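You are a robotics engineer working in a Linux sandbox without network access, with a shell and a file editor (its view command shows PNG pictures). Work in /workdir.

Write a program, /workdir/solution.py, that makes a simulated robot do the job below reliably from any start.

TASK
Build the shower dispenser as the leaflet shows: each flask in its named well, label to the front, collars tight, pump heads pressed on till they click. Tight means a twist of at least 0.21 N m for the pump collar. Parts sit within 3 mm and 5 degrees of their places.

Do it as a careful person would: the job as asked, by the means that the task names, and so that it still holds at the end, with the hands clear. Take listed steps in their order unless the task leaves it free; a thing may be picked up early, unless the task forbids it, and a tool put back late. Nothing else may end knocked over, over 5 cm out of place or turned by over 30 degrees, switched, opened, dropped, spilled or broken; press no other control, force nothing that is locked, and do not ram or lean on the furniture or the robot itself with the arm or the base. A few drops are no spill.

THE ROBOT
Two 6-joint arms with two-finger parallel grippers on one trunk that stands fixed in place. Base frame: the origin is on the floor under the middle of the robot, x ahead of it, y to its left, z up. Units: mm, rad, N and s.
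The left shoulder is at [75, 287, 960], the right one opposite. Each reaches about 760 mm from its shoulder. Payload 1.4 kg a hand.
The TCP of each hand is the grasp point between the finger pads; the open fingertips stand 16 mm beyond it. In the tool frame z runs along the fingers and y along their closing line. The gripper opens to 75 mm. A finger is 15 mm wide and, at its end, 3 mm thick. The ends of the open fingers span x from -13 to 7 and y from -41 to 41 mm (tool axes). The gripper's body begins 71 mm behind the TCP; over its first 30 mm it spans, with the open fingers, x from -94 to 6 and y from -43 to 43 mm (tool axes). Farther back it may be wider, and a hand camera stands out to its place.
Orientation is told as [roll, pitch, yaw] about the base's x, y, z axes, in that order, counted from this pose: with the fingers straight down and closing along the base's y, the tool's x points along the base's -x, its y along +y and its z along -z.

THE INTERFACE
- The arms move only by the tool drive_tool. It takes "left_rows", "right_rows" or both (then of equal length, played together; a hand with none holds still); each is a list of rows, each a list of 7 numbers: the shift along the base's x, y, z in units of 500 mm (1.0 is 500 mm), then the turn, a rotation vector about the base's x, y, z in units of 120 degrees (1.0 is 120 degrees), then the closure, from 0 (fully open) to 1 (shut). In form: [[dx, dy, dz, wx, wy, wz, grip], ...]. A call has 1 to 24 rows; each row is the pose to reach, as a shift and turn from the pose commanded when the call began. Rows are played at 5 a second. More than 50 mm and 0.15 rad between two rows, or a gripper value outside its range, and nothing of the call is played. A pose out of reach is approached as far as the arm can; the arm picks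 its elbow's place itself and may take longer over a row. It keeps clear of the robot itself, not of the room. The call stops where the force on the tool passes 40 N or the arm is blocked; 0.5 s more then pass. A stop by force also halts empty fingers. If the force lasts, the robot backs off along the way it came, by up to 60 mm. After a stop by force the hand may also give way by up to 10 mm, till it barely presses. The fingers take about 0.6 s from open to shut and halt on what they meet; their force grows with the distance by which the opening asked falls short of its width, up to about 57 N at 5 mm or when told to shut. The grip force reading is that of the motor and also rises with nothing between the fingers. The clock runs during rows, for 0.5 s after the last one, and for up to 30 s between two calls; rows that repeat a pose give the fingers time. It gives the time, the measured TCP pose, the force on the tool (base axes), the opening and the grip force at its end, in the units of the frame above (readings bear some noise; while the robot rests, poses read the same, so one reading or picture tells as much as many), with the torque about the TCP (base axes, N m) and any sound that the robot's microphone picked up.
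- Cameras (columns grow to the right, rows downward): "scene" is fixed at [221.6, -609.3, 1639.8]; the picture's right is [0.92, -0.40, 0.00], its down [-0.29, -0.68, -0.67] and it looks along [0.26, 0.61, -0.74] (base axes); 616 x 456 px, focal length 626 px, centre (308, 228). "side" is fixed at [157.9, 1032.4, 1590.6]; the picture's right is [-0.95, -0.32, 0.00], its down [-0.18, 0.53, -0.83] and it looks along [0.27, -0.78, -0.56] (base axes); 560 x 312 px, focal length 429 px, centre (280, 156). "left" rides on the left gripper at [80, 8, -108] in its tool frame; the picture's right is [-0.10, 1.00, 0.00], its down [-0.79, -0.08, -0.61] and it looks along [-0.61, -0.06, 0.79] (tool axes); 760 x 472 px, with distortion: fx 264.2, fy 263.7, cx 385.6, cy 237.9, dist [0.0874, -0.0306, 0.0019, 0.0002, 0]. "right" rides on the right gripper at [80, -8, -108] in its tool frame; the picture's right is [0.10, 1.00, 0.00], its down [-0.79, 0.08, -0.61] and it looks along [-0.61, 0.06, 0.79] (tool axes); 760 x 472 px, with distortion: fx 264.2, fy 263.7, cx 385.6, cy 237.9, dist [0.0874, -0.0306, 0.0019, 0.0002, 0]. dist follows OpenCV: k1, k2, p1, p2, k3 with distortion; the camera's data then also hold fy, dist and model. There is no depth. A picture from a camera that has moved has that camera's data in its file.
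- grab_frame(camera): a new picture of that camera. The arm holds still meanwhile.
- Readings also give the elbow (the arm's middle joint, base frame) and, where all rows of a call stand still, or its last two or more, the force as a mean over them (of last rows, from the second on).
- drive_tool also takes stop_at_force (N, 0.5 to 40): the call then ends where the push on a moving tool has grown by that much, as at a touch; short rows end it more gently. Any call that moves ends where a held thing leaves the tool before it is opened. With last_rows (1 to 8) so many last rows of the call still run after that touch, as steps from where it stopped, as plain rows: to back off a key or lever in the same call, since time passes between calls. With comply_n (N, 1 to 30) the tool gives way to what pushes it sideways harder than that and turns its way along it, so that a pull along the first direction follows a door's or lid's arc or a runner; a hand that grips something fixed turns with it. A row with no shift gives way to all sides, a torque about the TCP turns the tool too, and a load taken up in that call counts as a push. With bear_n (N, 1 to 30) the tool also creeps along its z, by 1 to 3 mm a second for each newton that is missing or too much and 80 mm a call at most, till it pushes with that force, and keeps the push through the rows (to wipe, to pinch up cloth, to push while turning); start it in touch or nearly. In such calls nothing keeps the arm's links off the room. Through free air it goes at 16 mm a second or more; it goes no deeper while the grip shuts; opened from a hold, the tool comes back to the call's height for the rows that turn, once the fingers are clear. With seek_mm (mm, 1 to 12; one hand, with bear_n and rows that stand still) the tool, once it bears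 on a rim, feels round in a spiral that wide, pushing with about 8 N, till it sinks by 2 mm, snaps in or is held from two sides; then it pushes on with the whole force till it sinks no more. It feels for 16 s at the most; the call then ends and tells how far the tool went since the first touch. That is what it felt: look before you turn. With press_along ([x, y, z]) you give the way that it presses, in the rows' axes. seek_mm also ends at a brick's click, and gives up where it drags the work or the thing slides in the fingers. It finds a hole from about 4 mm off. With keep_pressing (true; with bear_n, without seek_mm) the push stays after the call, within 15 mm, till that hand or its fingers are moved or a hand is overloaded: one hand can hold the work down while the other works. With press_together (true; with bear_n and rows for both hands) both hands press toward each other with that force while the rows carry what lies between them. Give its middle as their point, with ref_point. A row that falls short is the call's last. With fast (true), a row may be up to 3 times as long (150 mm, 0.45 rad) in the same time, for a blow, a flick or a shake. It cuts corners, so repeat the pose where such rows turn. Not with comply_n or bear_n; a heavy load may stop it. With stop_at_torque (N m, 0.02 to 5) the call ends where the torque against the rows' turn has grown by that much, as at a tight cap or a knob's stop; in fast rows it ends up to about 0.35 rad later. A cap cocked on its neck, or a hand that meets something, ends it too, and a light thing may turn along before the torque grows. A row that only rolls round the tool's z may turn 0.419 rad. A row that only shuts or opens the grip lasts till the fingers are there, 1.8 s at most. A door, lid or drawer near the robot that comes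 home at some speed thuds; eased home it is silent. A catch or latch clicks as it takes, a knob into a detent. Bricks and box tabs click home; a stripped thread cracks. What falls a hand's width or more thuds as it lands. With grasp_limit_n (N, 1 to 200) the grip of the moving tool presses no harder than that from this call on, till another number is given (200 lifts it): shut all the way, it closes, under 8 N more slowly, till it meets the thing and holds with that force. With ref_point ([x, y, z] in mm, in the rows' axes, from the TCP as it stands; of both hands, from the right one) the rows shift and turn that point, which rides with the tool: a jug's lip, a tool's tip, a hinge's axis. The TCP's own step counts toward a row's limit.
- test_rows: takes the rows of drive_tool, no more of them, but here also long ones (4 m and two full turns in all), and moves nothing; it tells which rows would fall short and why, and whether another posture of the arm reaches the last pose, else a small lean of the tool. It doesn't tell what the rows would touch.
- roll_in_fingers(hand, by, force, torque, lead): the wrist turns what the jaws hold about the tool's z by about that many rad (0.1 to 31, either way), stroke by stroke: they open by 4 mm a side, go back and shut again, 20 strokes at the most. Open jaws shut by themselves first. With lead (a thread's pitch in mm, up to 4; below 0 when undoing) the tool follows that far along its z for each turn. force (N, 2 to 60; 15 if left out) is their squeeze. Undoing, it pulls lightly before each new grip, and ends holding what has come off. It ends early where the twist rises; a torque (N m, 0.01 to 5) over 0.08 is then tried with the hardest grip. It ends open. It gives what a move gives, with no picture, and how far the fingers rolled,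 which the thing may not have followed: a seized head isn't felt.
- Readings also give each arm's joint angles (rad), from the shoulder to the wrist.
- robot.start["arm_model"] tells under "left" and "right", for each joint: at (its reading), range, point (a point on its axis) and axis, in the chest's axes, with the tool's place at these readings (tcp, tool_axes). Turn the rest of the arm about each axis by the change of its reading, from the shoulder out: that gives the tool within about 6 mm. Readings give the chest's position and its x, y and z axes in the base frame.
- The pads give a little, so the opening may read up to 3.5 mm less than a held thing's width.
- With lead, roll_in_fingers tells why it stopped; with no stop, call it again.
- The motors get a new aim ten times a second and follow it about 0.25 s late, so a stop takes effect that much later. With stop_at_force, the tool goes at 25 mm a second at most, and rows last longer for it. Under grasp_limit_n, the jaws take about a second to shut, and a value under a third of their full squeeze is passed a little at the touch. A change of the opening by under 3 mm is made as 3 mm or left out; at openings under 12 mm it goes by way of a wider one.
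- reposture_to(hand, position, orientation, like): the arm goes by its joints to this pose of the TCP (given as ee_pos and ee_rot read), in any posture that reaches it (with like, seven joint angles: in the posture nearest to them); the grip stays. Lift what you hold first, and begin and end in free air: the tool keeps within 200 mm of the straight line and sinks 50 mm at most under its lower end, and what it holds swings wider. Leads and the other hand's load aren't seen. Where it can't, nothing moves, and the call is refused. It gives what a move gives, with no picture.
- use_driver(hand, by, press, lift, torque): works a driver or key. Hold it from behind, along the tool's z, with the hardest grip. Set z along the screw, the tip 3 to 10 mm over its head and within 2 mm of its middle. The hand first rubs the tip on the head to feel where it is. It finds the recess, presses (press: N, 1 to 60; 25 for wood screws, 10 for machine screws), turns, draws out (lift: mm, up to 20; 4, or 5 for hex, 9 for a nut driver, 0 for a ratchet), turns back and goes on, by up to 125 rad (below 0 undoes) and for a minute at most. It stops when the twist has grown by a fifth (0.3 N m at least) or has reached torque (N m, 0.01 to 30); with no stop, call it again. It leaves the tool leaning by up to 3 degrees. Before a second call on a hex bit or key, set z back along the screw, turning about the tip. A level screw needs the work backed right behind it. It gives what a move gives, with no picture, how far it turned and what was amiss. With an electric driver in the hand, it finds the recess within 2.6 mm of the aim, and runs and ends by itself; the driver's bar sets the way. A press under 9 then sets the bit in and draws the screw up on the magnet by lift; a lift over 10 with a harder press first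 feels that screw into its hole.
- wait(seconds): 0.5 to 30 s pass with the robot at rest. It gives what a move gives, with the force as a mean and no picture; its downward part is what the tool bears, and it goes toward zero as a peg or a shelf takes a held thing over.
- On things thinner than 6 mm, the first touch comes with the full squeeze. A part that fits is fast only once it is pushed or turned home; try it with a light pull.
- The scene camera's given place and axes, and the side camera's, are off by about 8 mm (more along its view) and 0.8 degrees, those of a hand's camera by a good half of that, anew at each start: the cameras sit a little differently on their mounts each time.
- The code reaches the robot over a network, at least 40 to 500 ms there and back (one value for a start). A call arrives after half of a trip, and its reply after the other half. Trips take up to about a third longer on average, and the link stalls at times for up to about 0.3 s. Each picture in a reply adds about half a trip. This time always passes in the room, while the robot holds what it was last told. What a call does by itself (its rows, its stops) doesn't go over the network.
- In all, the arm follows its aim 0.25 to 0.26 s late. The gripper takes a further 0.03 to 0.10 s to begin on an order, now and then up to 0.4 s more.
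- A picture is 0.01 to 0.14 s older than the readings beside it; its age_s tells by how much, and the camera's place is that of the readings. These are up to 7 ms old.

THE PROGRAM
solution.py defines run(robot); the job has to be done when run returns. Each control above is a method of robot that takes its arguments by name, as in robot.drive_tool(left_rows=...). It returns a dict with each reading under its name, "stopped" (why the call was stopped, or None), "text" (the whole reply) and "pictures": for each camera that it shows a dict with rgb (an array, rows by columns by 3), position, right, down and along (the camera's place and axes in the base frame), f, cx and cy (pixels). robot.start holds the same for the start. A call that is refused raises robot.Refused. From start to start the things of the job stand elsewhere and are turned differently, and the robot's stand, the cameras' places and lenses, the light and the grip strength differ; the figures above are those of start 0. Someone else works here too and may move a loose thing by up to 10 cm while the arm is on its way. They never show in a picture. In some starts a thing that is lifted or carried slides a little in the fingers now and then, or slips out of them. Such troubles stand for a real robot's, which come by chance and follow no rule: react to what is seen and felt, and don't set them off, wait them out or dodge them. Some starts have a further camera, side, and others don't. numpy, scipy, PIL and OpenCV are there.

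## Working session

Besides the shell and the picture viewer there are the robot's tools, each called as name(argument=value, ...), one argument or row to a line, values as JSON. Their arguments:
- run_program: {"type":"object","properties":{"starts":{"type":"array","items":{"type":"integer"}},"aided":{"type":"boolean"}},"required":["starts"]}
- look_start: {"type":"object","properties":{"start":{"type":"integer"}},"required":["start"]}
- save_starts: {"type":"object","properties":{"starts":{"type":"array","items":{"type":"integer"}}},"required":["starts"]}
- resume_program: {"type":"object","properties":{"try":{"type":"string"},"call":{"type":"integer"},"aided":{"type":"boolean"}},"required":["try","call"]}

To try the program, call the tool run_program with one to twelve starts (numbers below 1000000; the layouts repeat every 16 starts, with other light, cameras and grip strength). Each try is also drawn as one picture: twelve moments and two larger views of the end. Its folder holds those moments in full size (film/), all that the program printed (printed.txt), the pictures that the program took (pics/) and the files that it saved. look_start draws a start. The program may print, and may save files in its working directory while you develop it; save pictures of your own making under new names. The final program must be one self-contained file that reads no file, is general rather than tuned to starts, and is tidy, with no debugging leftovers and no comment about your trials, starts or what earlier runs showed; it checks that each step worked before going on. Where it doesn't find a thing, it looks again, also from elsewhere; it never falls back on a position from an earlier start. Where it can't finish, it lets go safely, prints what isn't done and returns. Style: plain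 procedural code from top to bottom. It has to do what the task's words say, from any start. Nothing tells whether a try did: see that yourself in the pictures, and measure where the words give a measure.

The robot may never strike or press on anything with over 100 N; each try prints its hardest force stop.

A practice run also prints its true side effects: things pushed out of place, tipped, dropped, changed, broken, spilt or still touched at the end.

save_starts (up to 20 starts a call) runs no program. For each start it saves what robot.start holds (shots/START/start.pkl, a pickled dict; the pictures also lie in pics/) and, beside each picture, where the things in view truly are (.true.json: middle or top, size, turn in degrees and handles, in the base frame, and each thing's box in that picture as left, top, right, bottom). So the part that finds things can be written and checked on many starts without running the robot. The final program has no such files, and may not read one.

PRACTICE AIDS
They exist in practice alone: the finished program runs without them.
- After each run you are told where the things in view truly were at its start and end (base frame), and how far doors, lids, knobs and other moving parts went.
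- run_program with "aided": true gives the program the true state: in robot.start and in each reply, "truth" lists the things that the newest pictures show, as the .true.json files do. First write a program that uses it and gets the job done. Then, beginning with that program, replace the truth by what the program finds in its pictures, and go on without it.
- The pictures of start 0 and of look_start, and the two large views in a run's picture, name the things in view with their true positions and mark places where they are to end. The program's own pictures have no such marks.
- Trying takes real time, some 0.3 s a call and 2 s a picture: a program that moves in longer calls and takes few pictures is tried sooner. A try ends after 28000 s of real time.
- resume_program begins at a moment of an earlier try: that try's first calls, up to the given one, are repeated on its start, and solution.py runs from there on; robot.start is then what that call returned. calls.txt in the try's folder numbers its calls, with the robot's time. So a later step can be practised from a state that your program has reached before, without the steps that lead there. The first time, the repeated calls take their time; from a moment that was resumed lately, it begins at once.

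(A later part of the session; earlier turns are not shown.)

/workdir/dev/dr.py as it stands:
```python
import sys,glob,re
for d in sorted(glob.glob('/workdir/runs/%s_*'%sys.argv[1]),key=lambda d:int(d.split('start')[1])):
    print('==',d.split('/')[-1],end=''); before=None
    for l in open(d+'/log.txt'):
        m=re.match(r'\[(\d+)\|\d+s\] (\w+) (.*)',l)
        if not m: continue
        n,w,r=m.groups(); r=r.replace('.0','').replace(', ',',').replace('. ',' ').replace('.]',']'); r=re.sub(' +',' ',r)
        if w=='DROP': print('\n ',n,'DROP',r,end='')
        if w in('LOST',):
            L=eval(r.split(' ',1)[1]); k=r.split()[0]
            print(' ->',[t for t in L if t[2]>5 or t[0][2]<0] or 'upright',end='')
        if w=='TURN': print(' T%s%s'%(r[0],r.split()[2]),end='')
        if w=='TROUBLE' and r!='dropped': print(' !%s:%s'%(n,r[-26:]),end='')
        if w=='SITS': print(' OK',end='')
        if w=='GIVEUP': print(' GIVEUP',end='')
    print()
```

run_program(
  starts=[0,1,2,3,4,5,6,7,8,9,10,11],
  aided=true,
)

```text
start 0: the program ran to its end; ended at 815 s after 436 calls; force stops 0; side effects: none; picture: runs/017_start0/film.png
truly, at the start (base frame, mm): shampoo flask middle [465.0, 266.0, 811.0], turned -16.0 degrees; pump stem middle [474.0, -126.0, 818.0], turned -90.0 degrees; conditioner flask middle [580.0, 320.0, 811.0], turned -90.0 degrees; pump stem middle [542.0, -126.0, 818.0], turned -90.0 degrees; shower gel flask middle [485.0, 374.0, 811.0], turned -90.0 degrees; pump stem middle [610.0, -125.0, 818.0], turned -90.0 degrees; pump collar middle [474.0, -191.0, 763.0], turned -90.0 degrees; pump head middle [478.0, -256.0, 766.0], turned -90.0 degrees; pump collar middle [542.0, -191.0, 763.0], turned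 -90.0 degrees; pump head middle [546.0, -256.0, 766.0], turned -90.0 degrees; pump collar middle [610.0, -190.0, 763.0], turned -90.0 degrees; pump head middle [614.0, -255.0, 766.0], turned -90.0 degrees; dispenser holder middle [509.0, 64.0, 772.0], turned -90.0 degrees; dispenser kit board middle [551.0, 64.0, 766.0], turned -90.0 degrees
truly, at the end (base frame, mm): shampoo flask middle [512.0, 145.0, 819.0], turned -90.0 degrees; conditioner flask middle [511.0, 65.0, 819.0], turned -90.0 degrees; pump stem middle [511.0, -15.0, 847.0], turned -75.0 degrees; shower gel flask middle [510.0, -15.0, 819.0], turned -90.0 degrees; pump stem middle [511.0, 65.0, 847.0], turned -61.0 degrees; pump collar middle [512.0, 145.0, 882.0], turned -59.0 degrees; pump head middle [478.0, -256.0, 766.0], turned -90.0 degrees; pump collar middle [511.0, 65.0, 882.0], turned -72.0 degrees; pump head middle [515.0, -87.0, 769.0], turned 169.0 degrees; pump collar middle [553.0, -73.0, 769.0], turned 178.0 degrees; pump head middle [500.0, 144.0, 911.0], turned -89.0 degrees; dispenser holder middle [509.0, 64.0, 772.0], turned -90.0 degrees; dispenser kit board middle [551.0, 64.0, 766.0], turned -90.0 degrees
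Stopped, as a head is nowhere to be seen. Not done: fit the conditioner head; press the conditioner head home.

start 1: the program ran to its end; ended at 1098 s after 552 calls; force stops 0; side effects: none; picture: runs/017_start1/film.png
truly, at the start (base frame, mm): shampoo flask middle [487.0, 262.0, 811.0], turned -67.0 degrees; pump stem middle [479.0, -120.0, 818.0], turned -92.0 degrees; conditioner flask middle [619.0, 324.0, 811.0], turned -115.0 degrees; pump stem middle [547.0, -122.0, 818.0], turned -92.0 degrees; shower gel flask middle [508.0, 380.0, 811.0], turned -92.0 degrees; pump stem middle [615.0, -124.0, 818.0], turned -92.0 degrees; pump collar middle [477.0, -185.0, 763.0], turned -92.0 degrees; pump head middle [478.0, -250.0, 766.0], turned -92.0 degrees; pump collar middle [545.0, -187.0, 763.0], turned -92.0 degrees; pump head middle [546.0, -252.0, 766.0], turned -92.0 degrees; pump collar middle [593.0, -188.0, 763.0], turned -15.0 degrees; pump head middle [614.0, -254.0, 766.0], turned -92.0 degrees; dispenser holder middle [521.0, 69.0, 772.0], turned -92.0 degrees; dispenser kit board middle [563.0, 68.0, 766.0], turned -92.0 degrees
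truly, at the end (base frame, mm): shampoo flask middle [526.0, 149.0, 819.0], turned -92.0 degrees; pump stem middle [526.0, 149.0, 847.0], turned -77.0 degrees; conditioner flask middle [523.0, 70.0, 819.0], turned -92.0 degrees; pump stem middle [523.0, 70.0, 847.0], turned -60.0 degrees; shower gel flask middle [520.0, -11.0, 819.0], turned -92.0 degrees; pump stem middle [520.0, -11.0, 847.0], turned -74.0 degrees; pump collar middle [526.0, 149.0, 882.0], turned -77.0 degrees; pump head middle [515.0, 150.0, 912.0], turned -92.0 degrees; pump collar middle [523.0, 70.0, 882.0], turned -62.0 degrees; pump head middle [511.0, 71.0, 912.0], turned -93.0 degrees; pump collar middle [520.0, -11.0, 882.0], turned -153.0 degrees; pump head middle [562.0, -157.0, 761.0], turned -35.0 degrees; dispenser holder middle [521.0, 69.0, 772.0], turned -92.0 degrees; dispenser kit board middle [563.0, 68.0, 766.0], turned -92.0 degrees
Stopped, as no head can be gripped so that it goes in. Not done: fit the shower gel head; press the shower gel head home.

start 2: the program ran to its end; ended at 821 s after 406 calls; force stops 0; side effects: none; picture: runs/017_start2/film.png
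truly, at the start (base frame, mm): shampoo flask middle [502.0, 291.0, 811.0], turned -95.0 degrees; pump stem middle [456.0, -97.0, 818.0], turned -95.0 degrees; conditioner flask middle [602.0, 338.0, 811.0], turned -95.0 degrees; pump stem middle [524.0, -102.0, 818.0], turned -95.0 degrees; shower gel flask middle [512.0, 400.0, 811.0], turned -95.0 degrees; pump stem middle [592.0, -108.0, 818.0], turned -95.0 degrees; pump collar middle [451.0, -161.0, 763.0], turned -95.0 degrees; pump head middle [449.0, -226.0, 766.0], turned -95.0 degrees; pump collar middle [519.0, -167.0, 763.0], turned -95.0 degrees; pump head middle [517.0, -232.0, 766.0], turned -95.0 degrees; pump collar middle [586.0, -173.0, 763.0], turned -95.0 degrees; pump head middle [584.0, -238.0, 766.0], turned -95.0 degrees; dispenser holder middle [508.0, 90.0, 772.0], turned -95.0 degrees; dispenser kit board middle [550.0, 86.0, 766.0], turned -95.0 degrees
truly, at the end (base frame, mm): shampoo flask middle [518.0, 170.0, 819.0], turned -95.0 degrees; pump stem middle [518.0, 170.0, 847.0], turned -76.0 degrees; conditioner flask middle [510.0, 90.0, 819.0], turned -95.0 degrees; pump stem middle [510.0, 90.0, 847.0], turned -66.0 degrees; shower gel flask middle [503.0, 11.0, 819.0], turned -94.0 degrees; pump stem middle [503.0, 10.0, 847.0], turned -79.0 degrees; pump collar middle [518.0, 170.0, 882.0], turned -66.0 degrees; pump head middle [449.0, -226.0, 766.0], turned -95.0 degrees; pump collar middle [510.0, 90.0, 882.0], turned -65.0 degrees; pump head middle [506.0, 171.0, 911.0], turned -94.0 degrees; pump collar middle [523.0, -67.0, 763.0], turned 84.0 degrees; pump head middle [442.0, -360.0, 751.0], turned -95.0 degrees; dispenser holder middle [508.0, 90.0, 772.0], turned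 -95.0 degrees; dispenser kit board middle [550.0, 86.0, 766.0], turned -95.0 degrees
Stopped, as the head is no longer at its place. Not done: fit the conditioner head; press the conditioner head home.

start 3: the program ran to its end; ended at 890 s after 478 calls; force stops 0; side effects: none; picture: runs/017_start3/film.png
truly, at the start (base frame, mm): shampoo flask middle [446.0, 290.0, 811.0], turned -86.0 degrees; pump stem middle [458.0, -100.0, 818.0], turned -86.0 degrees; conditioner flask middle [537.0, 351.0, 811.0], turned -86.0 degrees; pump stem middle [526.0, -95.0, 818.0], turned -86.0 degrees; shower gel flask middle [435.0, 389.0, 811.0], turned 2.0 degrees; pump stem middle [594.0, -91.0, 818.0], turned -86.0 degrees; pump collar middle [463.0, -165.0, 763.0], turned -86.0 degrees; pump head middle [470.0, -229.0, 766.0], turned -86.0 degrees; pump collar middle [530.0, -160.0, 763.0], turned -86.0 degrees; pump head middle [538.0, -225.0, 766.0], turned -86.0 degrees; pump collar middle [605.0, -164.0, 763.0], turned 48.0 degrees; pump head middle [606.0, -221.0, 766.0], turned -86.0 degrees; dispenser holder middle [482.0, 92.0, 772.0], turned -86.0 degrees; dispenser kit board middle [524.0, 95.0, 766.0], turned -86.0 degrees
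truly, at the end (base frame, mm): shampoo flask middle [479.0, 172.0, 819.0], turned -86.0 degrees; pump stem middle [479.0, 172.0, 847.0], turned -55.0 degrees; conditioner flask middle [484.0, 92.0, 819.0], turned -86.0 degrees; pump stem middle [487.0, 12.0, 847.0], turned -94.0 degrees; shower gel flask middle [488.0, 12.0, 819.0], turned -86.0 degrees; pump stem middle [484.0, 92.0, 847.0], turned -57.0 degrees; pump collar middle [479.0, 172.0, 882.0], turned -57.0 degrees; pump head middle [470.0, -230.0, 766.0], turned -86.0 degrees; pump collar middle [484.0, 92.0, 882.0], turned -57.0 degrees; pump head middle [467.0, 171.0, 911.0], turned -85.0 degrees; pump collar middle [516.0, -47.0, 763.0], turned 9.0 degrees; pump head middle [509.0, -378.0, 749.0], turned 112.0 degrees; dispenser holder middle [482.0, 92.0, 772.0], turned -86.0 degrees; dispenser kit board middle [524.0, 95.0, 766.0], turned -86.0 degrees
Stopped, as something is in the way of the right hand. Not done: fit the conditioner head; press the conditioner head home.

start 4: the program ran to its end; ended at 758 s after 337 calls; force stops 0; side effects: dispenser pump1 on the floor; picture: runs/017_start4/film.png
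truly, at the start (base frame, mm): shampoo flask middle [477.0, 276.0, 811.0], turned -88.0 degrees; pump stem middle [474.0, -114.0, 818.0], turned -88.0 degrees; conditioner flask middle [570.0, 333.0, 811.0], turned -88.0 degrees; pump stem middle [542.0, -112.0, 818.0], turned -88.0 degrees; shower gel flask middle [474.0, 386.0, 811.0], turned -88.0 degrees; pump stem middle [610.0, -111.0, 818.0], turned -88.0 degrees; pump collar middle [476.0, -179.0, 763.0], turned -88.0 degrees; pump head middle [492.0, -270.0, 766.0], turned 16.0 degrees; pump collar middle [544.0, -177.0, 763.0], turned -88.0 degrees; pump head middle [549.0, -242.0, 766.0], turned -88.0 degrees; pump collar middle [612.0, -176.0, 763.0], turned -88.0 degrees; pump head middle [646.0, -238.0, 766.0], turned 167.0 degrees; dispenser holder middle [505.0, 77.0, 772.0], turned -88.0 degrees; dispenser kit board middle [547.0, 78.0, 766.0], turned -88.0 degrees
truly, at the end (base frame, mm): shampoo flask middle [505.0, 158.0, 819.0], turned -89.0 degrees; pump stem middle [505.0, 158.0, 847.0], turned -59.0 degrees; conditioner flask middle [507.0, 77.0, 819.0], turned -88.0 degrees; pump stem middle [103.0, -300.0, 9.0], turned 23.0 degrees; shower gel flask middle [508.0, -3.0, 819.0], turned -88.0 degrees; pump stem middle [507.0, 77.0, 847.0], turned -58.0 degrees; pump collar middle [505.0, 158.0, 882.0], turned -74.0 degrees; pump head middle [492.0, -270.0, 766.0], turned 16.0 degrees; pump collar middle [544.0, -177.0, 763.0], turned -88.0 degrees; pump head middle [512.0, -67.0, 761.0], turned -51.0 degrees; pump collar middle [563.0, -53.0, 763.0], turned -68.0 degrees; pump head middle [646.0, -238.0, 766.0], turned 167.0 degrees; dispenser holder middle [505.0, 77.0, 772.0],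 turned -88.0 degrees; dispenser kit board middle [547.0, 78.0, 766.0], turned -88.0 degrees
Stopped, as no head can be gripped so that it goes in. Not done: fit the shampoo head; press the shampoo head home.

start 5: the program ran to its end; ended at 901 s after 571 calls; force stops 0; side effects: none; picture: runs/017_start5/film.png
truly, at the start (base frame, mm): shampoo flask middle [504.0, 269.0, 811.0], turned -81.0 degrees; pump stem middle [465.0, -118.0, 818.0], turned -96.0 degrees; conditioner flask middle [622.0, 312.0, 811.0], turned -96.0 degrees; pump stem middle [533.0, -125.0, 818.0], turned -96.0 degrees; shower gel flask middle [534.0, 378.0, 811.0], turned -96.0 degrees; pump stem middle [600.0, -133.0, 818.0], turned -96.0 degrees; pump collar middle [458.0, -182.0, 763.0], turned -96.0 degrees; pump head middle [454.0, -247.0, 766.0], turned -96.0 degrees; pump collar middle [525.0, -190.0, 763.0], turned -96.0 degrees; pump head middle [521.0, -255.0, 766.0], turned -96.0 degrees; pump collar middle [593.0, -197.0, 763.0], turned -96.0 degrees; pump head middle [589.0, -262.0, 766.0], turned -96.0 degrees; dispenser holder middle [522.0, 67.0, 772.0], turned -96.0 degrees; dispenser kit board middle [564.0, 62.0, 766.0], turned -96.0 degrees
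truly, at the end (base frame, mm): shampoo flask middle [532.0, 147.0, 819.0], turned -96.0 degrees; pump stem middle [532.0, 147.0, 847.0], turned -75.0 degrees; conditioner flask middle [524.0, 68.0, 819.0], turned -97.0 degrees; pump stem middle [524.0, 67.0, 847.0], turned -82.0 degrees; shower gel flask middle [515.0, -12.0, 819.0], turned -96.0 degrees; pump stem middle [515.0, -13.0, 847.0], turned -79.0 degrees; pump collar middle [532.0, 147.0, 882.0], turned -67.0 degrees; pump head middle [520.0, 148.0, 911.0], turned -96.0 degrees; pump collar middle [524.0, 68.0, 882.0], turned -67.0 degrees; pump head middle [513.0, 69.0, 912.0], turned -96.0 degrees; pump collar middle [515.0, -12.0, 882.0], turned -9.0 degrees; pump head middle [504.0, -12.0, 911.0], turned -96.0 degrees; dispenser holder middle [522.0, 67.0, 772.0], turned -96.0 degrees
The dispenser is built.

start 6: the program ran to its end; ended at 643 s after 416 calls; force stops 0; side effects: none; picture: runs/017_start6/film.png
truly, at the start (base frame, mm): shampoo flask middle [504.0, 150.0, 811.0], turned -93.0 degrees; pump stem middle [472.0, -239.0, 818.0], turned -93.0 degrees; conditioner flask middle [602.0, 200.0, 811.0], turned -93.0 degrees; pump stem middle [539.0, -242.0, 818.0], turned -93.0 degrees; shower gel flask middle [510.0, 260.0, 811.0], turned -93.0 degrees; pump stem middle [607.0, -246.0, 818.0], turned -93.0 degrees; pump collar middle [468.0, -304.0, 763.0], turned -93.0 degrees; pump head middle [468.0, -369.0, 766.0], turned -93.0 degrees; pump collar middle [549.0, -305.0, 763.0], turned -28.0 degrees; pump head middle [533.0, -374.0, 766.0], turned 34.0 degrees; pump collar middle [603.0, -295.0, 763.0], turned 7.0 degrees; pump head middle [604.0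, -376.0, 766.0], turned -93.0 degrees; dispenser holder middle [517.0, -51.0, 772.0], turned -93.0 degrees; dispenser kit board middle [559.0, -53.0, 766.0], turned -93.0 degrees
truly, at the end (base frame, mm): shampoo flask middle [524.0, 30.0, 819.0], turned -93.0 degrees; pump stem middle [524.0, 29.0, 847.0], turned -62.0 degrees; conditioner flask middle [519.0, -50.0, 819.0], turned -93.0 degrees; shower gel flask middle [516.0, -130.0, 819.0], turned -93.0 degrees; pump stem middle [516.0, -131.0, 847.0], turned -78.0 degrees; pump collar middle [524.0, 30.0, 882.0], turned -78.0 degrees; pump head middle [468.0, -369.0, 766.0], turned -93.0 degrees; pump collar middle [519.0, -50.0, 882.0], turned -29.0 degrees; pump head middle [507.0, -50.0, 911.0], turned -92.0 degrees; pump collar middle [568.0, -194.0, 763.0], turned 5.0 degrees; pump head middle [513.0, 30.0, 912.0], turned -92.0 degrees; dispenser holder middle [517.0, -51.0, 772.0], turned -93.0 degrees; dispenser kit board middle [559.0, -53.0, 766.0], turned -93.0 degrees
The dispenser is built.

start 7: the program ran to its end; ended at 1032 s after 505 calls; force stops 0; side effects: none; picture: runs/017_start7/film.png
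truly, at the start (base frame, mm): shampoo flask middle [500.0, 154.0, 811.0], turned -94.0 degrees; pump stem middle [463.0, -234.0, 818.0], turned -94.0 degrees; conditioner flask middle [598.0, 203.0, 811.0], turned -94.0 degrees; pump stem middle [531.0, -238.0, 818.0], turned -94.0 degrees; shower gel flask middle [507.0, 264.0, 811.0], turned -94.0 degrees; pump stem middle [599.0, -242.0, 818.0], turned -94.0 degrees; pump collar middle [459.0, -299.0, 763.0], turned -94.0 degrees; pump head middle [461.0, -365.0, 766.0], turned 87.0 degrees; pump collar middle [527.0, -318.0, 763.0], turned -111.0 degrees; pump head middle [526.0, -368.0, 766.0], turned -94.0 degrees; pump collar middle [595.0, -307.0, 763.0], turned -94.0 degrees; pump head middle [594.0, -372.0, 766.0], turned -94.0 degrees; dispenser holder middle [511.0, -47.0, 772.0], turned -94.0 degrees; dispenser kit board middle [552.0, -49.0, 766.0], turned -94.0 degrees
truly, at the end (base frame, mm): shampoo flask middle [517.0, 33.0, 819.0], turned -94.0 degrees; pump stem middle [517.0, 32.0, 847.0], turned -64.0 degrees; conditioner flask middle [512.0, -47.0, 819.0], turned -94.0 degrees; pump stem middle [511.0, -47.0, 847.0], turned -79.0 degrees; shower gel flask middle [508.0, -127.0, 819.0], turned -94.0 degrees; pump stem middle [507.0, -128.0, 847.0], turned -174.0 degrees; pump collar middle [517.0, 33.0, 882.0], turned -63.0 degrees; pump head middle [500.0, -47.0, 912.0], turned -94.0 degrees; pump collar middle [529.0, -189.0, 763.0], turned 29.0 degrees; pump head middle [526.0, -368.0, 766.0], turned -94.0 degrees; pump collar middle [512.0, -47.0, 882.0], turned -78.0 degrees; pump head middle [506.0, 33.0, 912.0], turned -93.0 degrees; dispenser holder middle [511.0, -47.0, 772.0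], turned -94.0 degrees; dispenser kit board middle [552.0, -49.0, 766.0], turned -94.0 degrees
The dispenser is built.

start 8: the program ran to its end; ended at 1134 s after 538 calls; force stops 0; side effects: none; picture: runs/017_start8/film.png
truly, at the start (base frame, mm): shampoo flask middle [466.0, 220.0, 811.0], turned -88.0 degrees; pump stem middle [464.0, -170.0, 818.0], turned -88.0 degrees; conditioner flask middle [560.0, 277.0, 811.0], turned -88.0 degrees; pump stem middle [532.0, -168.0, 818.0], turned -88.0 degrees; shower gel flask middle [444.0, 313.0, 811.0], turned -143.0 degrees; pump stem middle [600.0, -167.0, 818.0], turned -88.0 degrees; pump collar middle [483.0, -234.0, 763.0], turned -116.0 degrees; pump head middle [471.0, -300.0, 766.0], turned -88.0 degrees; pump collar middle [534.0, -233.0, 763.0], turned -88.0 degrees; pump head middle [539.0, -298.0, 766.0], turned -88.0 degrees; pump collar middle [593.0, -216.0, 763.0], turned -160.0 degrees; pump head middle [607.0, -296.0, 766.0], turned -88.0 degrees; dispenser holder middle [495.0, 21.0, 772.0], turned -88.0 degrees; dispenser kit board middle [537.0, 22.0, 766.0], turned -88.0 degrees
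truly, at the end (base frame, mm): shampoo flask middle [494.0, 102.0, 819.0], turned -88.0 degrees; pump stem middle [496.0, 21.0, 847.0], turned -74.0 degrees; conditioner flask middle [496.0, 21.0, 819.0], turned -88.0 degrees; pump stem middle [494.0, 102.0, 847.0], turned -55.0 degrees; shower gel flask middle [498.0, -58.0, 819.0], turned -88.0 degrees; pump stem middle [498.0, -58.0, 847.0], turned -73.0 degrees; pump collar middle [494.0, 102.0, 882.0], turned -86.0 degrees; pump head middle [487.0, -135.0, 766.0], turned -100.0 degrees; pump collar middle [496.0, 21.0, 882.0], turned -73.0 degrees; pump head middle [485.0, 21.0, 912.0], turned -90.0 degrees; pump collar middle [498.0, -58.0, 882.0], turned 147.0 degrees; pump head middle [482.0, 101.0, 912.0], turned -85.0 degrees; dispenser holder middle [495.0, 21.0, 772.0], turned -88.0 degrees
Stopped, as no head can be gripped so that it goes in. Not done: fit the shower gel head; press the shower gel head home.

start 9: the program ran to its end; ended at 1184 s after 602 calls; force stops 0; side effects: none; picture: runs/017_start9/film.png
truly, at the start (base frame, mm): shampoo flask middle [485.0, 227.0, 811.0], turned -90.0 degrees; pump stem middle [469.0, -163.0, 818.0], turned -90.0 degrees; conditioner flask middle [580.0, 282.0, 811.0], turned -90.0 degrees; pump stem middle [537.0, -163.0, 818.0], turned -90.0 degrees; shower gel flask middle [491.0, 322.0, 811.0], turned 131.0 degrees; pump stem middle [605.0, -164.0, 818.0], turned -90.0 degrees; pump collar middle [468.0, -228.0, 763.0], turned -90.0 degrees; pump head middle [465.0, -304.0, 766.0], turned 173.0 degrees; pump collar middle [536.0, -228.0, 763.0], turned -90.0 degrees; pump head middle [539.0, -293.0, 766.0], turned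 -90.0 degrees; pump collar middle [611.0, -244.0, 763.0], turned -119.0 degrees; pump head middle [607.0, -294.0, 766.0], turned -90.0 degrees; dispenser holder middle [506.0, 27.0, 772.0], turned -90.0 degrees; dispenser kit board middle [548.0, 27.0, 766.0], turned -90.0 degrees
truly, at the end (base frame, mm): shampoo flask middle [510.0, 106.0, 819.0], turned -90.0 degrees; pump stem middle [510.0, 106.0, 847.0], turned -69.0 degrees; conditioner flask middle [509.0, 27.0, 819.0], turned -90.0 degrees; pump stem middle [507.0, -53.0, 847.0], turned -76.0 degrees; shower gel flask middle [507.0, -52.0, 819.0], turned -90.0 degrees; pump stem middle [510.0, 28.0, 847.0], turned -76.0 degrees; pump collar middle [510.0, 106.0, 882.0], turned -60.0 degrees; pump head middle [496.0, -53.0, 912.0], turned -90.0 degrees; pump collar middle [509.0, 27.0, 882.0], turned -74.0 degrees; pump head middle [498.0, 28.0, 912.0], turned -90.0 degrees; pump collar middle [507.0, -52.0, 882.0], turned -76.0 degrees; pump head middle [498.0, 106.0, 911.0], turned -92.0 degrees; dispenser holder middle [506.0, 27.0, 772.0], turned -90.0 degrees
The dispenser is built.

start 10: the program ran to its end; ended at 315 s after 139 calls; force stops 0; side effects: none; picture: runs/017_start10/film.png
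truly, at the start (base frame, mm): shampoo flask middle [472.0, 254.0, 811.0], turned -88.0 degrees; pump stem middle [474.0, -136.0, 818.0], turned -88.0 degrees; conditioner flask middle [565.0, 312.0, 811.0], turned -88.0 degrees; pump stem middle [542.0, -134.0, 818.0], turned -88.0 degrees; shower gel flask middle [474.0, 380.0, 811.0], turned 67.0 degrees; pump stem middle [610.0, -131.0, 818.0], turned -88.0 degrees; pump collar middle [476.0, -201.0, 763.0], turned -88.0 degrees; pump head middle [482.0, -266.0, 766.0], turned -88.0 degrees; pump collar middle [533.0, -190.0, 763.0], turned -68.0 degrees; pump head middle [550.0, -264.0, 766.0], turned -88.0 degrees; pump collar middle [629.0, -199.0, 763.0], turned -95.0 degrees; pump head middle [618.0, -261.0, 766.0], turned -88.0 degrees; dispenser holder middle [503.0, 55.0, 772.0], turned -88.0 degrees; dispenser kit board middle [545.0, 56.0, 766.0], turned -88.0 degrees
truly, at the end (base frame, mm): shampoo flask middle [502.0, 135.0, 819.0], turned -88.0 degrees; pump stem middle [474.0, -136.0, 818.0], turned -88.0 degrees; conditioner flask middle [505.0, 54.0, 819.0], turned -88.0 degrees; pump stem middle [542.0, -134.0, 818.0], turned -88.0 degrees; shower gel flask middle [475.0, 380.0, 811.0], turned 67.0 degrees; pump stem middle [610.0, -131.0, 818.0], turned -88.0 degrees; pump collar middle [476.0, -201.0, 763.0], turned -88.0 degrees; pump head middle [482.0, -266.0, 766.0], turned -88.0 degrees; pump collar middle [533.0, -190.0, 763.0], turned -68.0 degrees; pump head middle [550.0, -264.0, 766.0], turned -88.0 degrees; pump collar middle [629.0, -199.0, 763.0], turned -95.0 degrees; pump head middle [618.0, -261.0, 766.0], turned -88.0 degrees; dispenser holder middle [503.0, 55.0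, 772.0], turned -88.0 degrees; dispenser kit board middle [545.0, 56.0, 766.0], turned -88.0 degrees
Stopped, as something is in the way of the left hand. Not done: fit the shower gel flask; fit the shampoo stem; fit the conditioner stem; fit the shower gel stem; fit the shampoo collar; fit the conditioner collar; fit the shower gel collar; tighten the shampoo collar; tighten the conditioner collar; tighten the shower gel collar; fit the shampoo head; fit the conditioner head; fit the shower gel head; press the shampoo head home; press the conditioner head home; press the shower gel head home.

start 11: the program ran to its end; ended at 922 s after 483 calls; force stops 0; side effects: none; picture: runs/017_start11/film.png
truly, at the start (base frame, mm): shampoo flask middle [509.0, 276.0, 811.0], turned -96.0 degrees; pump stem middle [458.0, -111.0, 818.0], turned -96.0 degrees; conditioner flask middle [609.0, 322.0, 811.0], turned -96.0 degrees; pump stem middle [526.0, -117.0, 818.0], turned -96.0 degrees; shower gel flask middle [520.0, 386.0, 811.0], turned -96.0 degrees; pump stem middle [593.0, -124.0, 818.0], turned -96.0 degrees; pump collar middle [452.0, -175.0, 763.0], turned -96.0 degrees; pump head middle [449.0, -240.0, 766.0], turned -96.0 degrees; pump collar middle [519.0, -182.0, 763.0], turned -96.0 degrees; pump head middle [514.0, -256.0, 766.0], turned -163.0 degrees; pump collar middle [579.0, -173.0, 763.0], turned -133.0 degrees; pump head middle [584.0, -254.0, 766.0], turned -96.0 degrees; dispenser holder middle [512.0, 75.0, 772.0], turned -96.0 degrees; dispenser kit board middle [554.0, 71.0, 766.0], turned -96.0 degrees
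truly, at the end (base frame, mm): shampoo flask middle [522.0, 155.0, 819.0], turned -96.0 degrees; pump stem middle [523.0, 155.0, 847.0], turned -80.0 degrees; conditioner flask middle [513.0, 75.0, 819.0], turned -96.0 degrees; pump stem middle [513.0, 75.0, 847.0], turned -81.0 degrees; shower gel flask middle [506.0, -4.0, 819.0], turned -96.0 degrees; pump stem middle [488.0, -86.0, 761.0], turned 74.0 degrees; pump collar middle [522.0, 155.0, 882.0], turned -49.0 degrees; pump head middle [512.0, 156.0, 911.0], turned -95.0 degrees; pump collar middle [519.0, -182.0, 763.0], turned -96.0 degrees; pump head middle [514.0, -256.0, 766.0], turned -163.0 degrees; pump collar middle [585.0, -59.0, 763.0], turned 31.0 degrees; pump head middle [584.0, -254.0, 766.0], turned -96.0 degrees; dispenser holder middle [512.0, 75.0, 772.0], turned -96.0 degrees; dispenser kit board middle [554.0, 71.0, 766.0], turned -96.0 degrees
The dispenser is built.
```

```bash
cd /workdir/dev; sed -i "s/print(' ->',\[t for t in L if t\[2\]>5 or t\[0\]\[2\]<0\] or 'upright',end='')/print(' ->',[t for t in L if t[0][2]<85 and (t[2]>5 or k!='stem')],end='')/" dr.py; python dr.py 017 | cut -c1-300; ./seg 017_start10 60 100 ' cal | ink |stage|neck' | cut -c1-170 | head -40
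```

```text
== 017_start0 OK OK OK OK OK OK OK OK
  255 DROP collar 4 12 [ 14 -180 162] !256:slipped out of the fingers -> [([9, -290, 11], -69, 0)]
  277 DROP collar 5 19 [ -10 -221 135] !278:slipped out of the fingers -> [([-1, -244, 11], -43, 0)]
  299 DROP collar 7 11 [-45 -83 208] !300:slipped out of the fingers -> [([0, -137, 17], -92, 90)] !312:gripped so that it goes in GIVEUP OK
  358 DROP head 5 16 [ -11 -226 179] !359:slipped out of the fingers -> [([-73, -320, 14], 0, 0), ([-10, -274, 14], 1, 0)]
  380 DROP head 5 15 [ -16 -186 186] !381:slipped out of the fingers -> [([-73, -320, 14], 0, 0), ([-36, -151, 17], -101, 73)] !433:head is nowhere to be seen GIVEUP
== 017_start1 OK OK OK OK OK
  157 DROP stem 2 10 [ 21 -156 206] !158:slipped out of the fingers -> [] OK OK OK
  256 DROP collar 2 11 [ 13 -206 131] !257:slipped out of the fingers -> [([29.5, -243.1, 11], 125, 180)] Tr1
  307 DROP collar 5 19 [ -42 -331 108] !308:slipped out of the fingers -> [([-100.5, -560.8, 5], -7, 90)] Tr1
  364 DROP collar 3 16 [ -49 -365 96] !365:slipped out of the fingers -> [([-47.9, -461, 48], -116, 180)] Tr1 OK OK OK
  513 DROP head 3 13 [ 36 -241 120] !514:slipped out of the fingers -> [([50.2, -291.4, 14], 0, 0)]
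  536 DROP head 5 12 [ -4 -160 156] !537:slipped out of the fingers -> [([6.9, -224.9, 9], 57, 74)] !549:gripped so that it goes in GIVEUP
== 017_start2 OK OK OK OK OK OK OK OK
  248 DROP collar 7 11 [-43 -79 209] !249:slipped out of the fingers -> [([-13.6, -154.8, 11], 179, 180)] !261:gripped so that it goes in GIVEUP OK
  301 DROP head 3 16 [ 50 -262 150] !302:slipped out of the fingers -> [([-73.4, -319.6, 14], 0, 0), ([36.3, -231.7, 9], 41, 74)] Tr1
  344 DROP head 3 19 [ -52 -393 120] !345:slipped out of the fingers -> [([-73.4, -319.6, 14], 0, 0), ([-68.7, -453.7, -1], 0, 31)] Tr1 !361: is no longer at its place Tr1 !375: is no longer at its place Tr1 !389: is no longer at its place Tr1 !403: is no longer at its place GIVEUP
== 017_start3 OK OK OK OK OK
  161 DROP stem 4 9 [ -38 -105 258] !162:slipped out of the fingers -> [([-110.6, -162.7, 3], 176, 95)] Tr1 OK OK OK
  295 DROP collar 7 11 [-41 -81 208] !296:slipped out of the fingers -> [([-17.9, -141.1, 11], 95, 180)] !308:gripped so that it goes in GIVEUP OK
  354 DROP head 9 15 [-22 -59 205] !355:slipped out of the fingers -> [([-76.5, -319.4, 14], 0, 0), ([77.8, -63.6, 14], 109, 180)] Tr3 Tr1 !412: the way of the right hand Tr1 !433: the way of the right hand Tr1 !454: the way of the right hand Tr1 !475: the way of the right hand GIVEUP
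== 017_start4 OK OK OK OK OK
  159 DROP stem 4 9 [ -36 -104 259] !160:slipped out of the fingers -> [([-456.9, -362.3, -743], 111, 84)] !212:stem is nowhere to be seen GIVEUP OK
  248 DROP collar 4 13 [ 10 -144 147] !249:slipped out of the fingers -> [([-11.9, -254.7, 11], 0, 0), ([29.5, -186.1, 51], 7, 0)]
  280 DROP collar 2 11 [ 7 -133 152] !281:slipped out of the fingers -> [([-11.9, -254.7, 11], 0, 0), ([11.4, -131.5, 11], 20, 0)] !293:gripped so that it goes in GIVEUP
  305 DROP head 9 17 [-27 -55 198] !306:slipped out of the fingers -> [([-67.1, -345.9, 14], 104, 0), ([-40, -143.7, 9], 37, 74), ([87.9, -319.3, 14], -105, 0)] !334:gripped so that it goes in GIVEUP
== 017_start5 OK OK OK OK OK OK OK OK
  237 DROP collar 2 11 [ 26 -208 108] !238:slipped out of the fingers -> [([53.7, -252.8, 11], 0, 0)]
  259 DROP collar 2 11 [ 25 -206 132] !260:slipped out of the fingers -> [([49.2, -248.2, 11], -8, 0)]
  281 DROP collar 6 11 [ -30 -107 192] !282:slipped out of the fingers -> [([-11.2, -152, 11], -161, 180)] Tr2 !300:is not between the fingers Tr2 !316:is not between the fingers Tr2 Tr1 OK OK OK
  481 DROP head 3 13 [ 34 -239 118] !482:slipped out of the fingers -> [([45.1, -285.8, 14], 0, 0)]
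  504 DROP head 5 12 [ -4 -157 157] !505:slipped out of the fingers -> [([2.5, -225, 9], 50, 74)] Tr1 OK
== 017_start6 OK OK OK OK OK OK OK OK
  267 DROP collar 5 11 [ -17 -129 176] !268:slipped out of the fingers -> [([16.4, -140.3, 11], 98, 180)] !280:gripped so that it goes in GIVEUP OK Tr1
  342 DROP head 9 19 [ -50 -197 189] !343:slipped out of the fingers -> [([-74.3, -320.3, 14], 0, 0), ([-56.5, -259.3, 14], 20, 0)]
  368 DROP head 6 14 [ -47 -126 197] !369:slipped out of the fingers -> [([-74.3, -320.3, 14], 0, 0), ([-55.2, -188.1, 54], 19, 0)] OK
== 017_start7 OK OK OK OK OK
  156 DROP stem 3 10 [ 7 -135 224] !157:slipped out of the fingers -> [([90.5, -75.9, 9], 90, 84)] Tr1 OK OK OK
  292 DROP collar 7 13 [ -35 -122 184] !293:slipped out of the fingers -> [([-13.2, -141.3, 11], 123, 180)] !305:gripped so that it goes in GIVEUP OK Tr1
  364 DROP head 9 15 [-45 -60 216] !365:slipped out of the fingers -> [([-82.9, -147.1, 14], 150, 180), ([-3.7, -320, 14], 0, 0)] Tr3 Tr2 Tr1
  461 DROP head 4 20 [ -50 -370 127] !462:slipped out of the fingers -> [([-54.8, -406.8, 2], -55, 0), ([-3.7, -320, 14], 0, 0)] OK
== 017_start8 OK OK OK OK OK OK OK OK
  251 DROP collar 6 11 [ -31 -107 184] !252:slipped out of the fingers -> [([-57.3, -151.1, 11], 102, 180)] Tr2 Tr1
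  334 DROP collar 6 18 [ -58 -294 121] !335:slipped out of the fingers -> [([-66.9, -397.9, 5], -96, 90)]
  356 DROP collar 6 19 [ -62 -269 121] !357:slipped out of the fingers -> [([-43.5, -299.7, 17], -111, 90)] OK OK OK
  475 DROP head 6 13 [ -50 -159 162] !476:slipped out of the fingers -> [([-62.9, -197.9, 54], -20, 0)]
  514 DROP head 4 9 [ -43 -111 195] !515:slipped out of the fingers -> [([-55.4, -155.2, 14], -12, 0)] !535:gripped so that it goes in GIVEUP
== 017_start9 OK OK Tl1 Tl1 OK OK OK OK OK OK
  305 DROP collar 6 13 [ -8 -143 171] !306:slipped out of the fingers -> [([16, -184, 51], -3, 0)]
  336 DROP collar 2 8 [ -13 -132 168] !337:slipped out of the fingers -> [([16, -183, 51], -3, 0)]
  366 DROP collar 2 8 [ -12 -133 170] !367:slipped out of the fingers -> [([15, -181, 51], -3, 0)] OK OK OK
  484 DROP head 2 18 [ -79 -306 94] !485:slipped out of the fingers -> [([-83, -332, 14], -97, 0)]
  506 DROP head 2 18 [ -76 -305 93] !507:slipped out of the fingers -> [([-121, -321, 2], 24, 107)] Tr2 Tr1 OK
== 017_start10 OK OK Tl1 !76:n the way of the left hand Tl1 !91:n the way of the left hand Tl1 !106:n the way of the left hand Tl1 !121:n the way of the left hand Tl1 !136:n the way of the left hand GIVEUP
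== 017_start11 OK OK OK OK OK
  161 DROP stem 4 10 [ -11 -118 244] !162:slipped out of the fingers -> [([-47.7, -148.8, 9], 174, 84)] Tr1 !183:opped short (out of reach) Tr1 !204:opped short (out of reach) !208:opped short (out of reach) !212:opped short (out of reach) GIVEUP OK
  250 DROP collar 2 14 [ 26 -189 107] !251:slipped out of the fingers -> [([-8.4, -255.3, 11], 0, 0), ([51.3, -239, 11], -37, 0)]
  272 DROP collar 5 14 [ -3 -111 159] !273:slipped out of the fingers -> [([-8.4, -255.3, 11], 0, 0), ([44.4, -126, 11], 127, 180)] Tr1 !288: is no longer at its place Tr1 !301: is no longer at its place Tr1 !314: is no longer at its place Tr1 !327: is no longer at its place GIVEUP
  338 DROP head 3 17 [ -61 -254 149] !339:slipped out of the fingers -> [([-92.5, -268.1, 14], -168, 180), ([-5.6, -329.4, 14], -67, 0), ([63.8, -320.1, 14], 0, 0)] Tr3 Tr2 Tr1
  436 DROP head 6 21 [ -45 -291 143] !437:slipped out of the fingers -> [([-51.4, -353.3, 14], -24, 0), ([-5.6, -329.4, 14], -67, 0), ([63.8, -320.1, 14], 0, 0)] OK
[60] l 1 [-39.6 78.9 122.3] -0.4 20.6 lag [-1.4 0.3 1.6 -0.4] F [-0.9,0.1,-0.2] Tz -0.02 w 48.2 31 
[61] l 1 [-39.6 80.6 120.2] -0.3 20.6 lag [-1.2 0.9 0.7 -0.4] F [0.5,-1,-0.3] Tz 0.03 w 48.2 31 
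[62] l 1 [-39.8 80.1 120.2] -0.3 20.6 lag [-1.1 1 -0.2 -0.4] F [0.9,0.4,0] Tz -0.01 w 48.2 30 
[63] l 3 [-40.2 81 106.7] -0.2 20.7 lag [-1.4 2 0.4 -0.3] F [0.9,-0.3,0.3] Tz 0 w 48.2 32 
[64] l 4 [-39.5 79.3 84.4] -0.2 20.6 lag [-1 1.3 0.6 -0.2] F [1.7,-1.3,-0.4] Tz 0 w 48.2 31 
[65] l 1 [-39.9 80.1 83.5] -0.2 20.6 lag [2.3 -0.2 1.5 0] F [1.3,-1,1.4] Tz 0.02 w 48.2 31 
[65] LEFT -0.65 [-40 80] [([-40.2,80.5,67],0,0)]
[66] l 1 [-39.5 80.9 84] -0.2 20.7 lag [0.4 0.8 0.5 0.1] F [1.3,0.5,0.7] Tz 0 w 48.2 31 
[67] l 1 [-40 81 83.2] -0.2 20.7 lag [-0.3 0.9 -0.5 0.1] F [0.7,-0.5,0.8] Tz 0.02 w 61.3 0 
[68] l 6 [-65.4 81 148] -0.4 20.7 lag [-0.7 -0.4 -0.8 -0.3] F [1.9,-0.6,-0.3] Tz 0 w 61.3 0 
[70] fit#22 flask [28,29] dx [0.3 0.3 -0 0 -0.1 -1] -> [-39.7 80.3 7.8 -0.1 -0 -1] 0.47
[70] SITS flask [0.33 0.34 -0.16 0.04 -0.14 -1.01] [([-40.2,80.5,67],0,0)]
[70] CHECKPOINT fit the shower gel flask call 70
[70] grip left shower gel flask -inf
[70] grip right shower gel flask -inf
[70] TURN left flask 1 154.65 0.09 to [-60 305 0] 90 0.0
[70] TAKE shower gel left 65 10
[71] l 15 [-65.7 316.1 100.1] 64.9 10.2 lag [-2 0 3.5 0] F [-0.4,-0.5,0.2] Tz 0.01 w 61.3 0 
[72] l 1 [-67.1 315.7 98.9] 64.9 10.2 lag [-3.4 -0.4 2.3 -0] F [0.8,0.9,-0.1] Tz 0 w 67.3 0 
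[73] fit#23 flask [30] dx [-0.1 -0.2 0 -0 -0 0.1] -> [-58.1 326.6 0 -0 -0.1 154.8] 0.51
[74] l 1 [-61.1 314.4 96.7] 64.9 10.1 lag [-1 -1 3.1 0.1] F [-2,0.1,-0.7] Tz 0.03 w 67.3 0 
[75] l 6 [-60.7 319.5 47.8] 64.6 7.9 lag [-2.6 -6.6 16.1 -0.1] F [-4.6,-1.1,28.9] Tz 0.14 w 67.4 1 
[76] l 6 [-61.2 314.6 96] 64.6 9.7 lag [-0.1 0.2 -0.7 -0.3] F [-0.3,0.6,0] Tz -0.02 w 67.3 0 
[76] TROUBLE something is in the way of the left hand
[76] CHECKPOINT fit the shower gel flask call 76
[79] watch left [-20 250 60] 43.65 45 315 0
[80] l 9 [-90 172.5 215.7] 43.8 25.1 lag [0.3 1.3 -2.6 -0.1] F [0.5,1,-1] Tz 0.01 w 67.3 0 
[81] l 1 [-89.4 172.3 218.1] 43.8 25.3 lag [0.9 1.2 -0.2 -0.2] F [-2.3,-0.3,-1.3] Tz 0.01 w 75 0 
[82] watch left [-20 250 60] -1.35 45 315 0
[83] l 7 [-128.3 243.5 217.7] -0.9 25.2 lag [-1.7 -0.5 -0.5 0.3] F [-1.5,0,-0.9] Tz -0.03 w 75 0 
[84] watch left [-20 250 60] -51.36 45 315 0
[85] l 8 [-92.3 327.6 218.2] -51.6 24.7 lag [-1.7 1.8 -0.2 0.1] F [-2.6,-2.2,-0.1] Tz -0.01 w 75 0 
[86] fit#24 flask [31,32,33,34,35] dx [-0.4 -0.1 0 -0 -0 -0.8] -> [-57.7 326.5 0 -0 -0.1 154] 0.52
[86] STOCK [('shower gel',-58,326,154,0,0,-0.55,-0.88)]
[86] grip left shower gel flask -inf
[86] grip right shower gel flask -inf
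[86] TURN left flask 1 154 0.11 to [-60 305 0] 90 0.0
[86] TAKE shower gel left 64 10
[87] l 21 [-61.4 318.2 96.6] 63.5 10.5 lag [0.9 0.8 1.1 -0.4] F [0.2,-0.3,0.5] Tz -0.02 w 75 0 
[88] l 1 [-61.7 318 96.1] 63.7 10.3 lag [0.6 0.6 0.6 -0.2] F [-0.3,0.1,0.3] Tz -0.03 w 67 0 
```

```bash
cd /workdir/dev; X=' cal | ink |stage|neck|watch|CHECKP|grip (left|right)|STOCK|rack|w 7[45]'; ./seg 017_start1 364 382 "$X|head" | cut -c1-170; echo; ./seg 017_start3 368 413 "$X" | cut -c1-190
```

```text
[364] r 5 [-48.8 -364.8 95.6] -3.4 35.2 lag [0.5 1 -0.3 0.1] F [0,0.9,-0.6] Tz -0.04 w 47 0 
[364] DROP collar 3 16 [-49 -365 96]
[365] r 1 [-49.3 -364.5 95.6] -3.3 35.1 lag [0 1.3 -0.3 0.2] F [-1.2,0.4,-0.8] Tz 0.02 w 0 0 
[365] TROUBLE a part slipped out of the fingers
[366] LOST collar [([-40.8,79.6,130],15,0),([-40,0.6,130],30,0),([-47.9,-461,48],-116,180)]
[367] r 1 [-48.7 -363.7 96] -3.2 35.1 lag [0.6 0.7 0.4 0.1] F [0.5,-0.1,-0.2] Tz 0.01 w 0 0 
[368] r 1 [-48.7 -363.8 95.9] -3.2 35.1 lag [0.6 0.6 0.3 0.1] F [-0.3,-0.2,-0.4] Tz -0.02 w 15 0 
[371] r 6 [-95.2 -212.8 178.2] -32.3 25 lag [0 0.3 0.1 0.3] F [-2.4,-1.3,-1.9] Tz 0.03 w 15 0 
[377] search collar [(-47,-435,-1,0,180,0.55),(-47,-435,-1,0,0,0.46),(-40,-439,11,-31,95,0.34),(-50,-429,5,119,94,0.33),(-51,-428,5,-63,82,0.3),(74,-317,14,125,85,0.28)]
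[377] fit#95 collar [123,124,125,126,127] dx [0 0 -0 -0 -0 0] -> [-47.2 -434.9 10 0 0 -0] 0.55
[377] TURN right collar 1 -0 179.97 to [-50 -471 4.92] 90 90.0
[377] TAKE collar right 0 50
[379] r 1 [-90.8 -434.1 40.2] 0.3 49.9 lag [0.7 -0 1.8 0.2] F [0.1,1.1,0.7] Tz 0 w 51.5 0 
[380] fit#96 collar [128] dx [-0.8 0.2 0 -0 0 -0] -> [-46.4 -434.7 10 0 0 -0] 0.44
[381] r 4 [-59.8 -433.7 10.9] 0.3 49.9 lag [-0.3 1.1 -0.1 0.5] F [-1.1,0.2,1.7] Tz 0.02 w 51.5 0 
[382] fit#97 collar [129] dx [-0.9 1.5 0 0 0 -0] -> [-45.4 -433.2 10 0 0 -0] 0.55

[375] search head [(83,-74,15,109,180,0.62),(83,-72,14,111,78,0.29),(80,-74,13,176,74,0.27),(85,-74,11,-73,62,0.27),(86,-76,13,-34,75,0.27),(87,-77,12,-39,72,0.26)]
[375] spout [(109,0.62),(109,0.62),(110,0.62),(-42,0.43),(-6,0.42)]
[375] fit#89 head [124,125,126,127,128] dx [0 -0 -0 -0 -0 -0.2] -> [82.5 -73.8 29 -0 0 109.3] 0.62
[375] TURN right head 3 109.32 179.98 to [-57.12 -472.33 6.65] -88.82 101.0
[375] TAKE head right 37 40
[377] r 1 [51.5 -95.7 72] 37.7 40 lag [-0.2 1.8 1.2 0] F [-1.4,-0.8,0.3] Tz 0.04 w 35.9 0 
[378] fit#90 head [129] dx [-0.7 -1 -0 0 -0 -0] -> [83.1 -72.8 29 -0 0 109.4] 0.7
[379] r 4 [73.6 -80.8 38.6] 37.8 40.2 lag [-0.5 0.7 1.1 0.5] F [-4.9,-2.5,1.2] Tz 0.03 w 35.9 0 
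[380] fit#91 head [130] dx [-2.5 -0.4 -0 0 0 -0.2] -> [82.7 -70.3 29 -0 0 109.6] 0.62
[381] r 1 [77.4 -74.5 32.7] 37.2 39.8 lag [-0.6 0.4 1.1 0.2] F [-3.3,-2.6,0.5] Tz 0.05 w 35.9 0 
[382] r 1 [76.9 -74.5 31.9] 37.4 39.9 lag [-1.1 0.4 0.3 0.3] F [1.8,1.1,1.3] Tz 0.03 w 16.7 53 
[383] r 7 [76.2 -74.9 81.4] 37.4 39.8 lag [-0.7 -0.5 -0.5 -0] F [1.5,0.7,-0.8] Tz 0.01 w 16.7 54 
[384] r 24 [-42.3 -425.8 71.3] -103.6 36.4 lag [-0.9 -0.7 0.2 -0.1] F [-0.5,-0.4,0] Tz 0.02 w 16.7 53 
[385] r 5 [-58.2 -475 63.7] -119.5 38.6 lag [-0 -0.8 0.2 0.2] F [-1.4,0.6,1.3] Tz 0.02 w 16.7 53 
[386] fit#92 head [131] dx [0.2 0.7 -1.3 0.1 -0.1 -0.3] -> [-57.2 -473 59.4 28 48.7 -86.3] 0.66
[387] r 1 [-57 -472.7 56.4] -120 39.4 lag [0.3 -0.9 0.5 0.1] F [-1.2,1.1,-0.6] Tz 0.02 w 16.7 53 
[388] r 6 [-57.5 -472 20.5] -120 39.3 lag [0.1 -0.2 -0.3 0] F [-0.4,-0.9,0.5] Tz 0.04 w 16.7 53 
[389] r 2 [-57.8 -472.6 14.3] -120 39.4 lag [-0.4 -0.2 1.8 -0] F [-1.7,1.4,2.2] Tz 0.02 w 16.7 53 
[390] r 1 [-58.1 -473 14.4] -120.1 39.3 lag [1.7 0.8 4.3 -0.2] F [-1.3,-0.2,2.9] Tz -0.04 w 16.7 52 
[391] r 1 [-58.1 -473.6 15.6] -120.3 39.5 lag [0.1 -0.7 1.2 -0.2] F [0.5,-1.1,-1.3] Tz -0.03 w 16.7 53 
[392] r 1 [-58.3 -473.3 15.3] -120.2 39.4 lag [-0.1 -0.4 0.9 -0.1] F [0.1,-0.4,-0.3] Tz -0.01 w 29.7 0 
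[393] r 5 [-74.1 -499.9 53.5] -120.2 39.7 lag [-0.1 1 -0.4 -0] F [-0.7,1.4,-1.2] Tz -0.04 w 29.7 0 
[393] PUT [([-76.5,-319.4,14],0,0),([-51.6,79.8,159],1,0),([-48,-470.8,-3],-162,74)]
[396] r 13 [-97.6 -367.8 182.3] -57.6 25 lag [0.2 0.9 -0.5 0] F [1.5,0.4,-1] Tz -0.02 w 29.7 0 
[402] search head [(-55,-467,2,-163,73,0.66),(-54,-465,2,130,69,0.3),(-46,-452,0,103,71,0.27),(-53,-465,2,-22,180,0.26),(-44,-465,0,2,74,0.26),(-59,-316,13,7,75,0.25)]
[402] spout [(-163,0.66),(-79,0.44)]
[402] fit#93 head [132,133,134,135,136] dx [0 0 0 -0.1 0 0] -> [-62.4 -478.7 -2.2 28.2 47 -163.1] 0.66
[402] TURN right head 1 -163.05 73.07 to [-85 -258 0] 60 0.0
[402] TAKE head right 53 37
[404] r 1 [-44.7 -420.3 54.1] 53.3 36.5 lag [-1.4 1.3 -0.8 0.2] F [0.7,0.3,-0.3] Tz 0.02 w 45.9 0 
[405] fit#94 head [137] dx [-0.4 0.4 -0.8 0.1 0.5 0.1] -> [-62.4 -479.7 -2.2 27.8 47.2 -162.6] 0.71
[406] r 4 [-48.3 -449.2 21.9] 52.9 36.9 lag [-0.9 0.2 0.9 -0.2] F [-0.2,-0.2,0.4] Tz -0.01 w 45.9 0 
[407] fit#95 head [138] dx [-0.1 0 -0 0 0.1 0] -> [-62.3 -479.7 -2.2 27.7 47.3 -162.4] 0.64
[408] r 1 [-47.4 -451.7 18.8] 53.6 36.6 lag [1.2 1.6 5.9 -0] F [3.1,3.2,7.5] Tz -0.09 w 45.6 0 
[409] r 1 [-48 -451.8 17.4] 53.7 36.7 lag [2.7 2.8 9.5 0.2] F [-1.5,2.9,14.8] Tz 0.02 w 45.6 0 
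[410] r 1 [-48 -452 16.6] 53.6 36.7 lag [4.3 3.9 12.2 0.3] F [2.5,3.5,19.8] Tz -0.04 w 45.6 0 
[411] r 1 [-48.6 -452.1 15.6] 53.6 36.7 lag [5.2 4.7 14 0.4] F [0.4,4.4,22.5] Tz -0.01 w 45.4 0 
[412] r 2 [-48.2 -448.4 20.4] 53.1 36.8 lag [-0.1 0.7 -1.5 0.2] F [1.5,0.1,-1] Tz -0.01 w 45.9 0 
[412] TROUBLE something is in the way of the right hand
```

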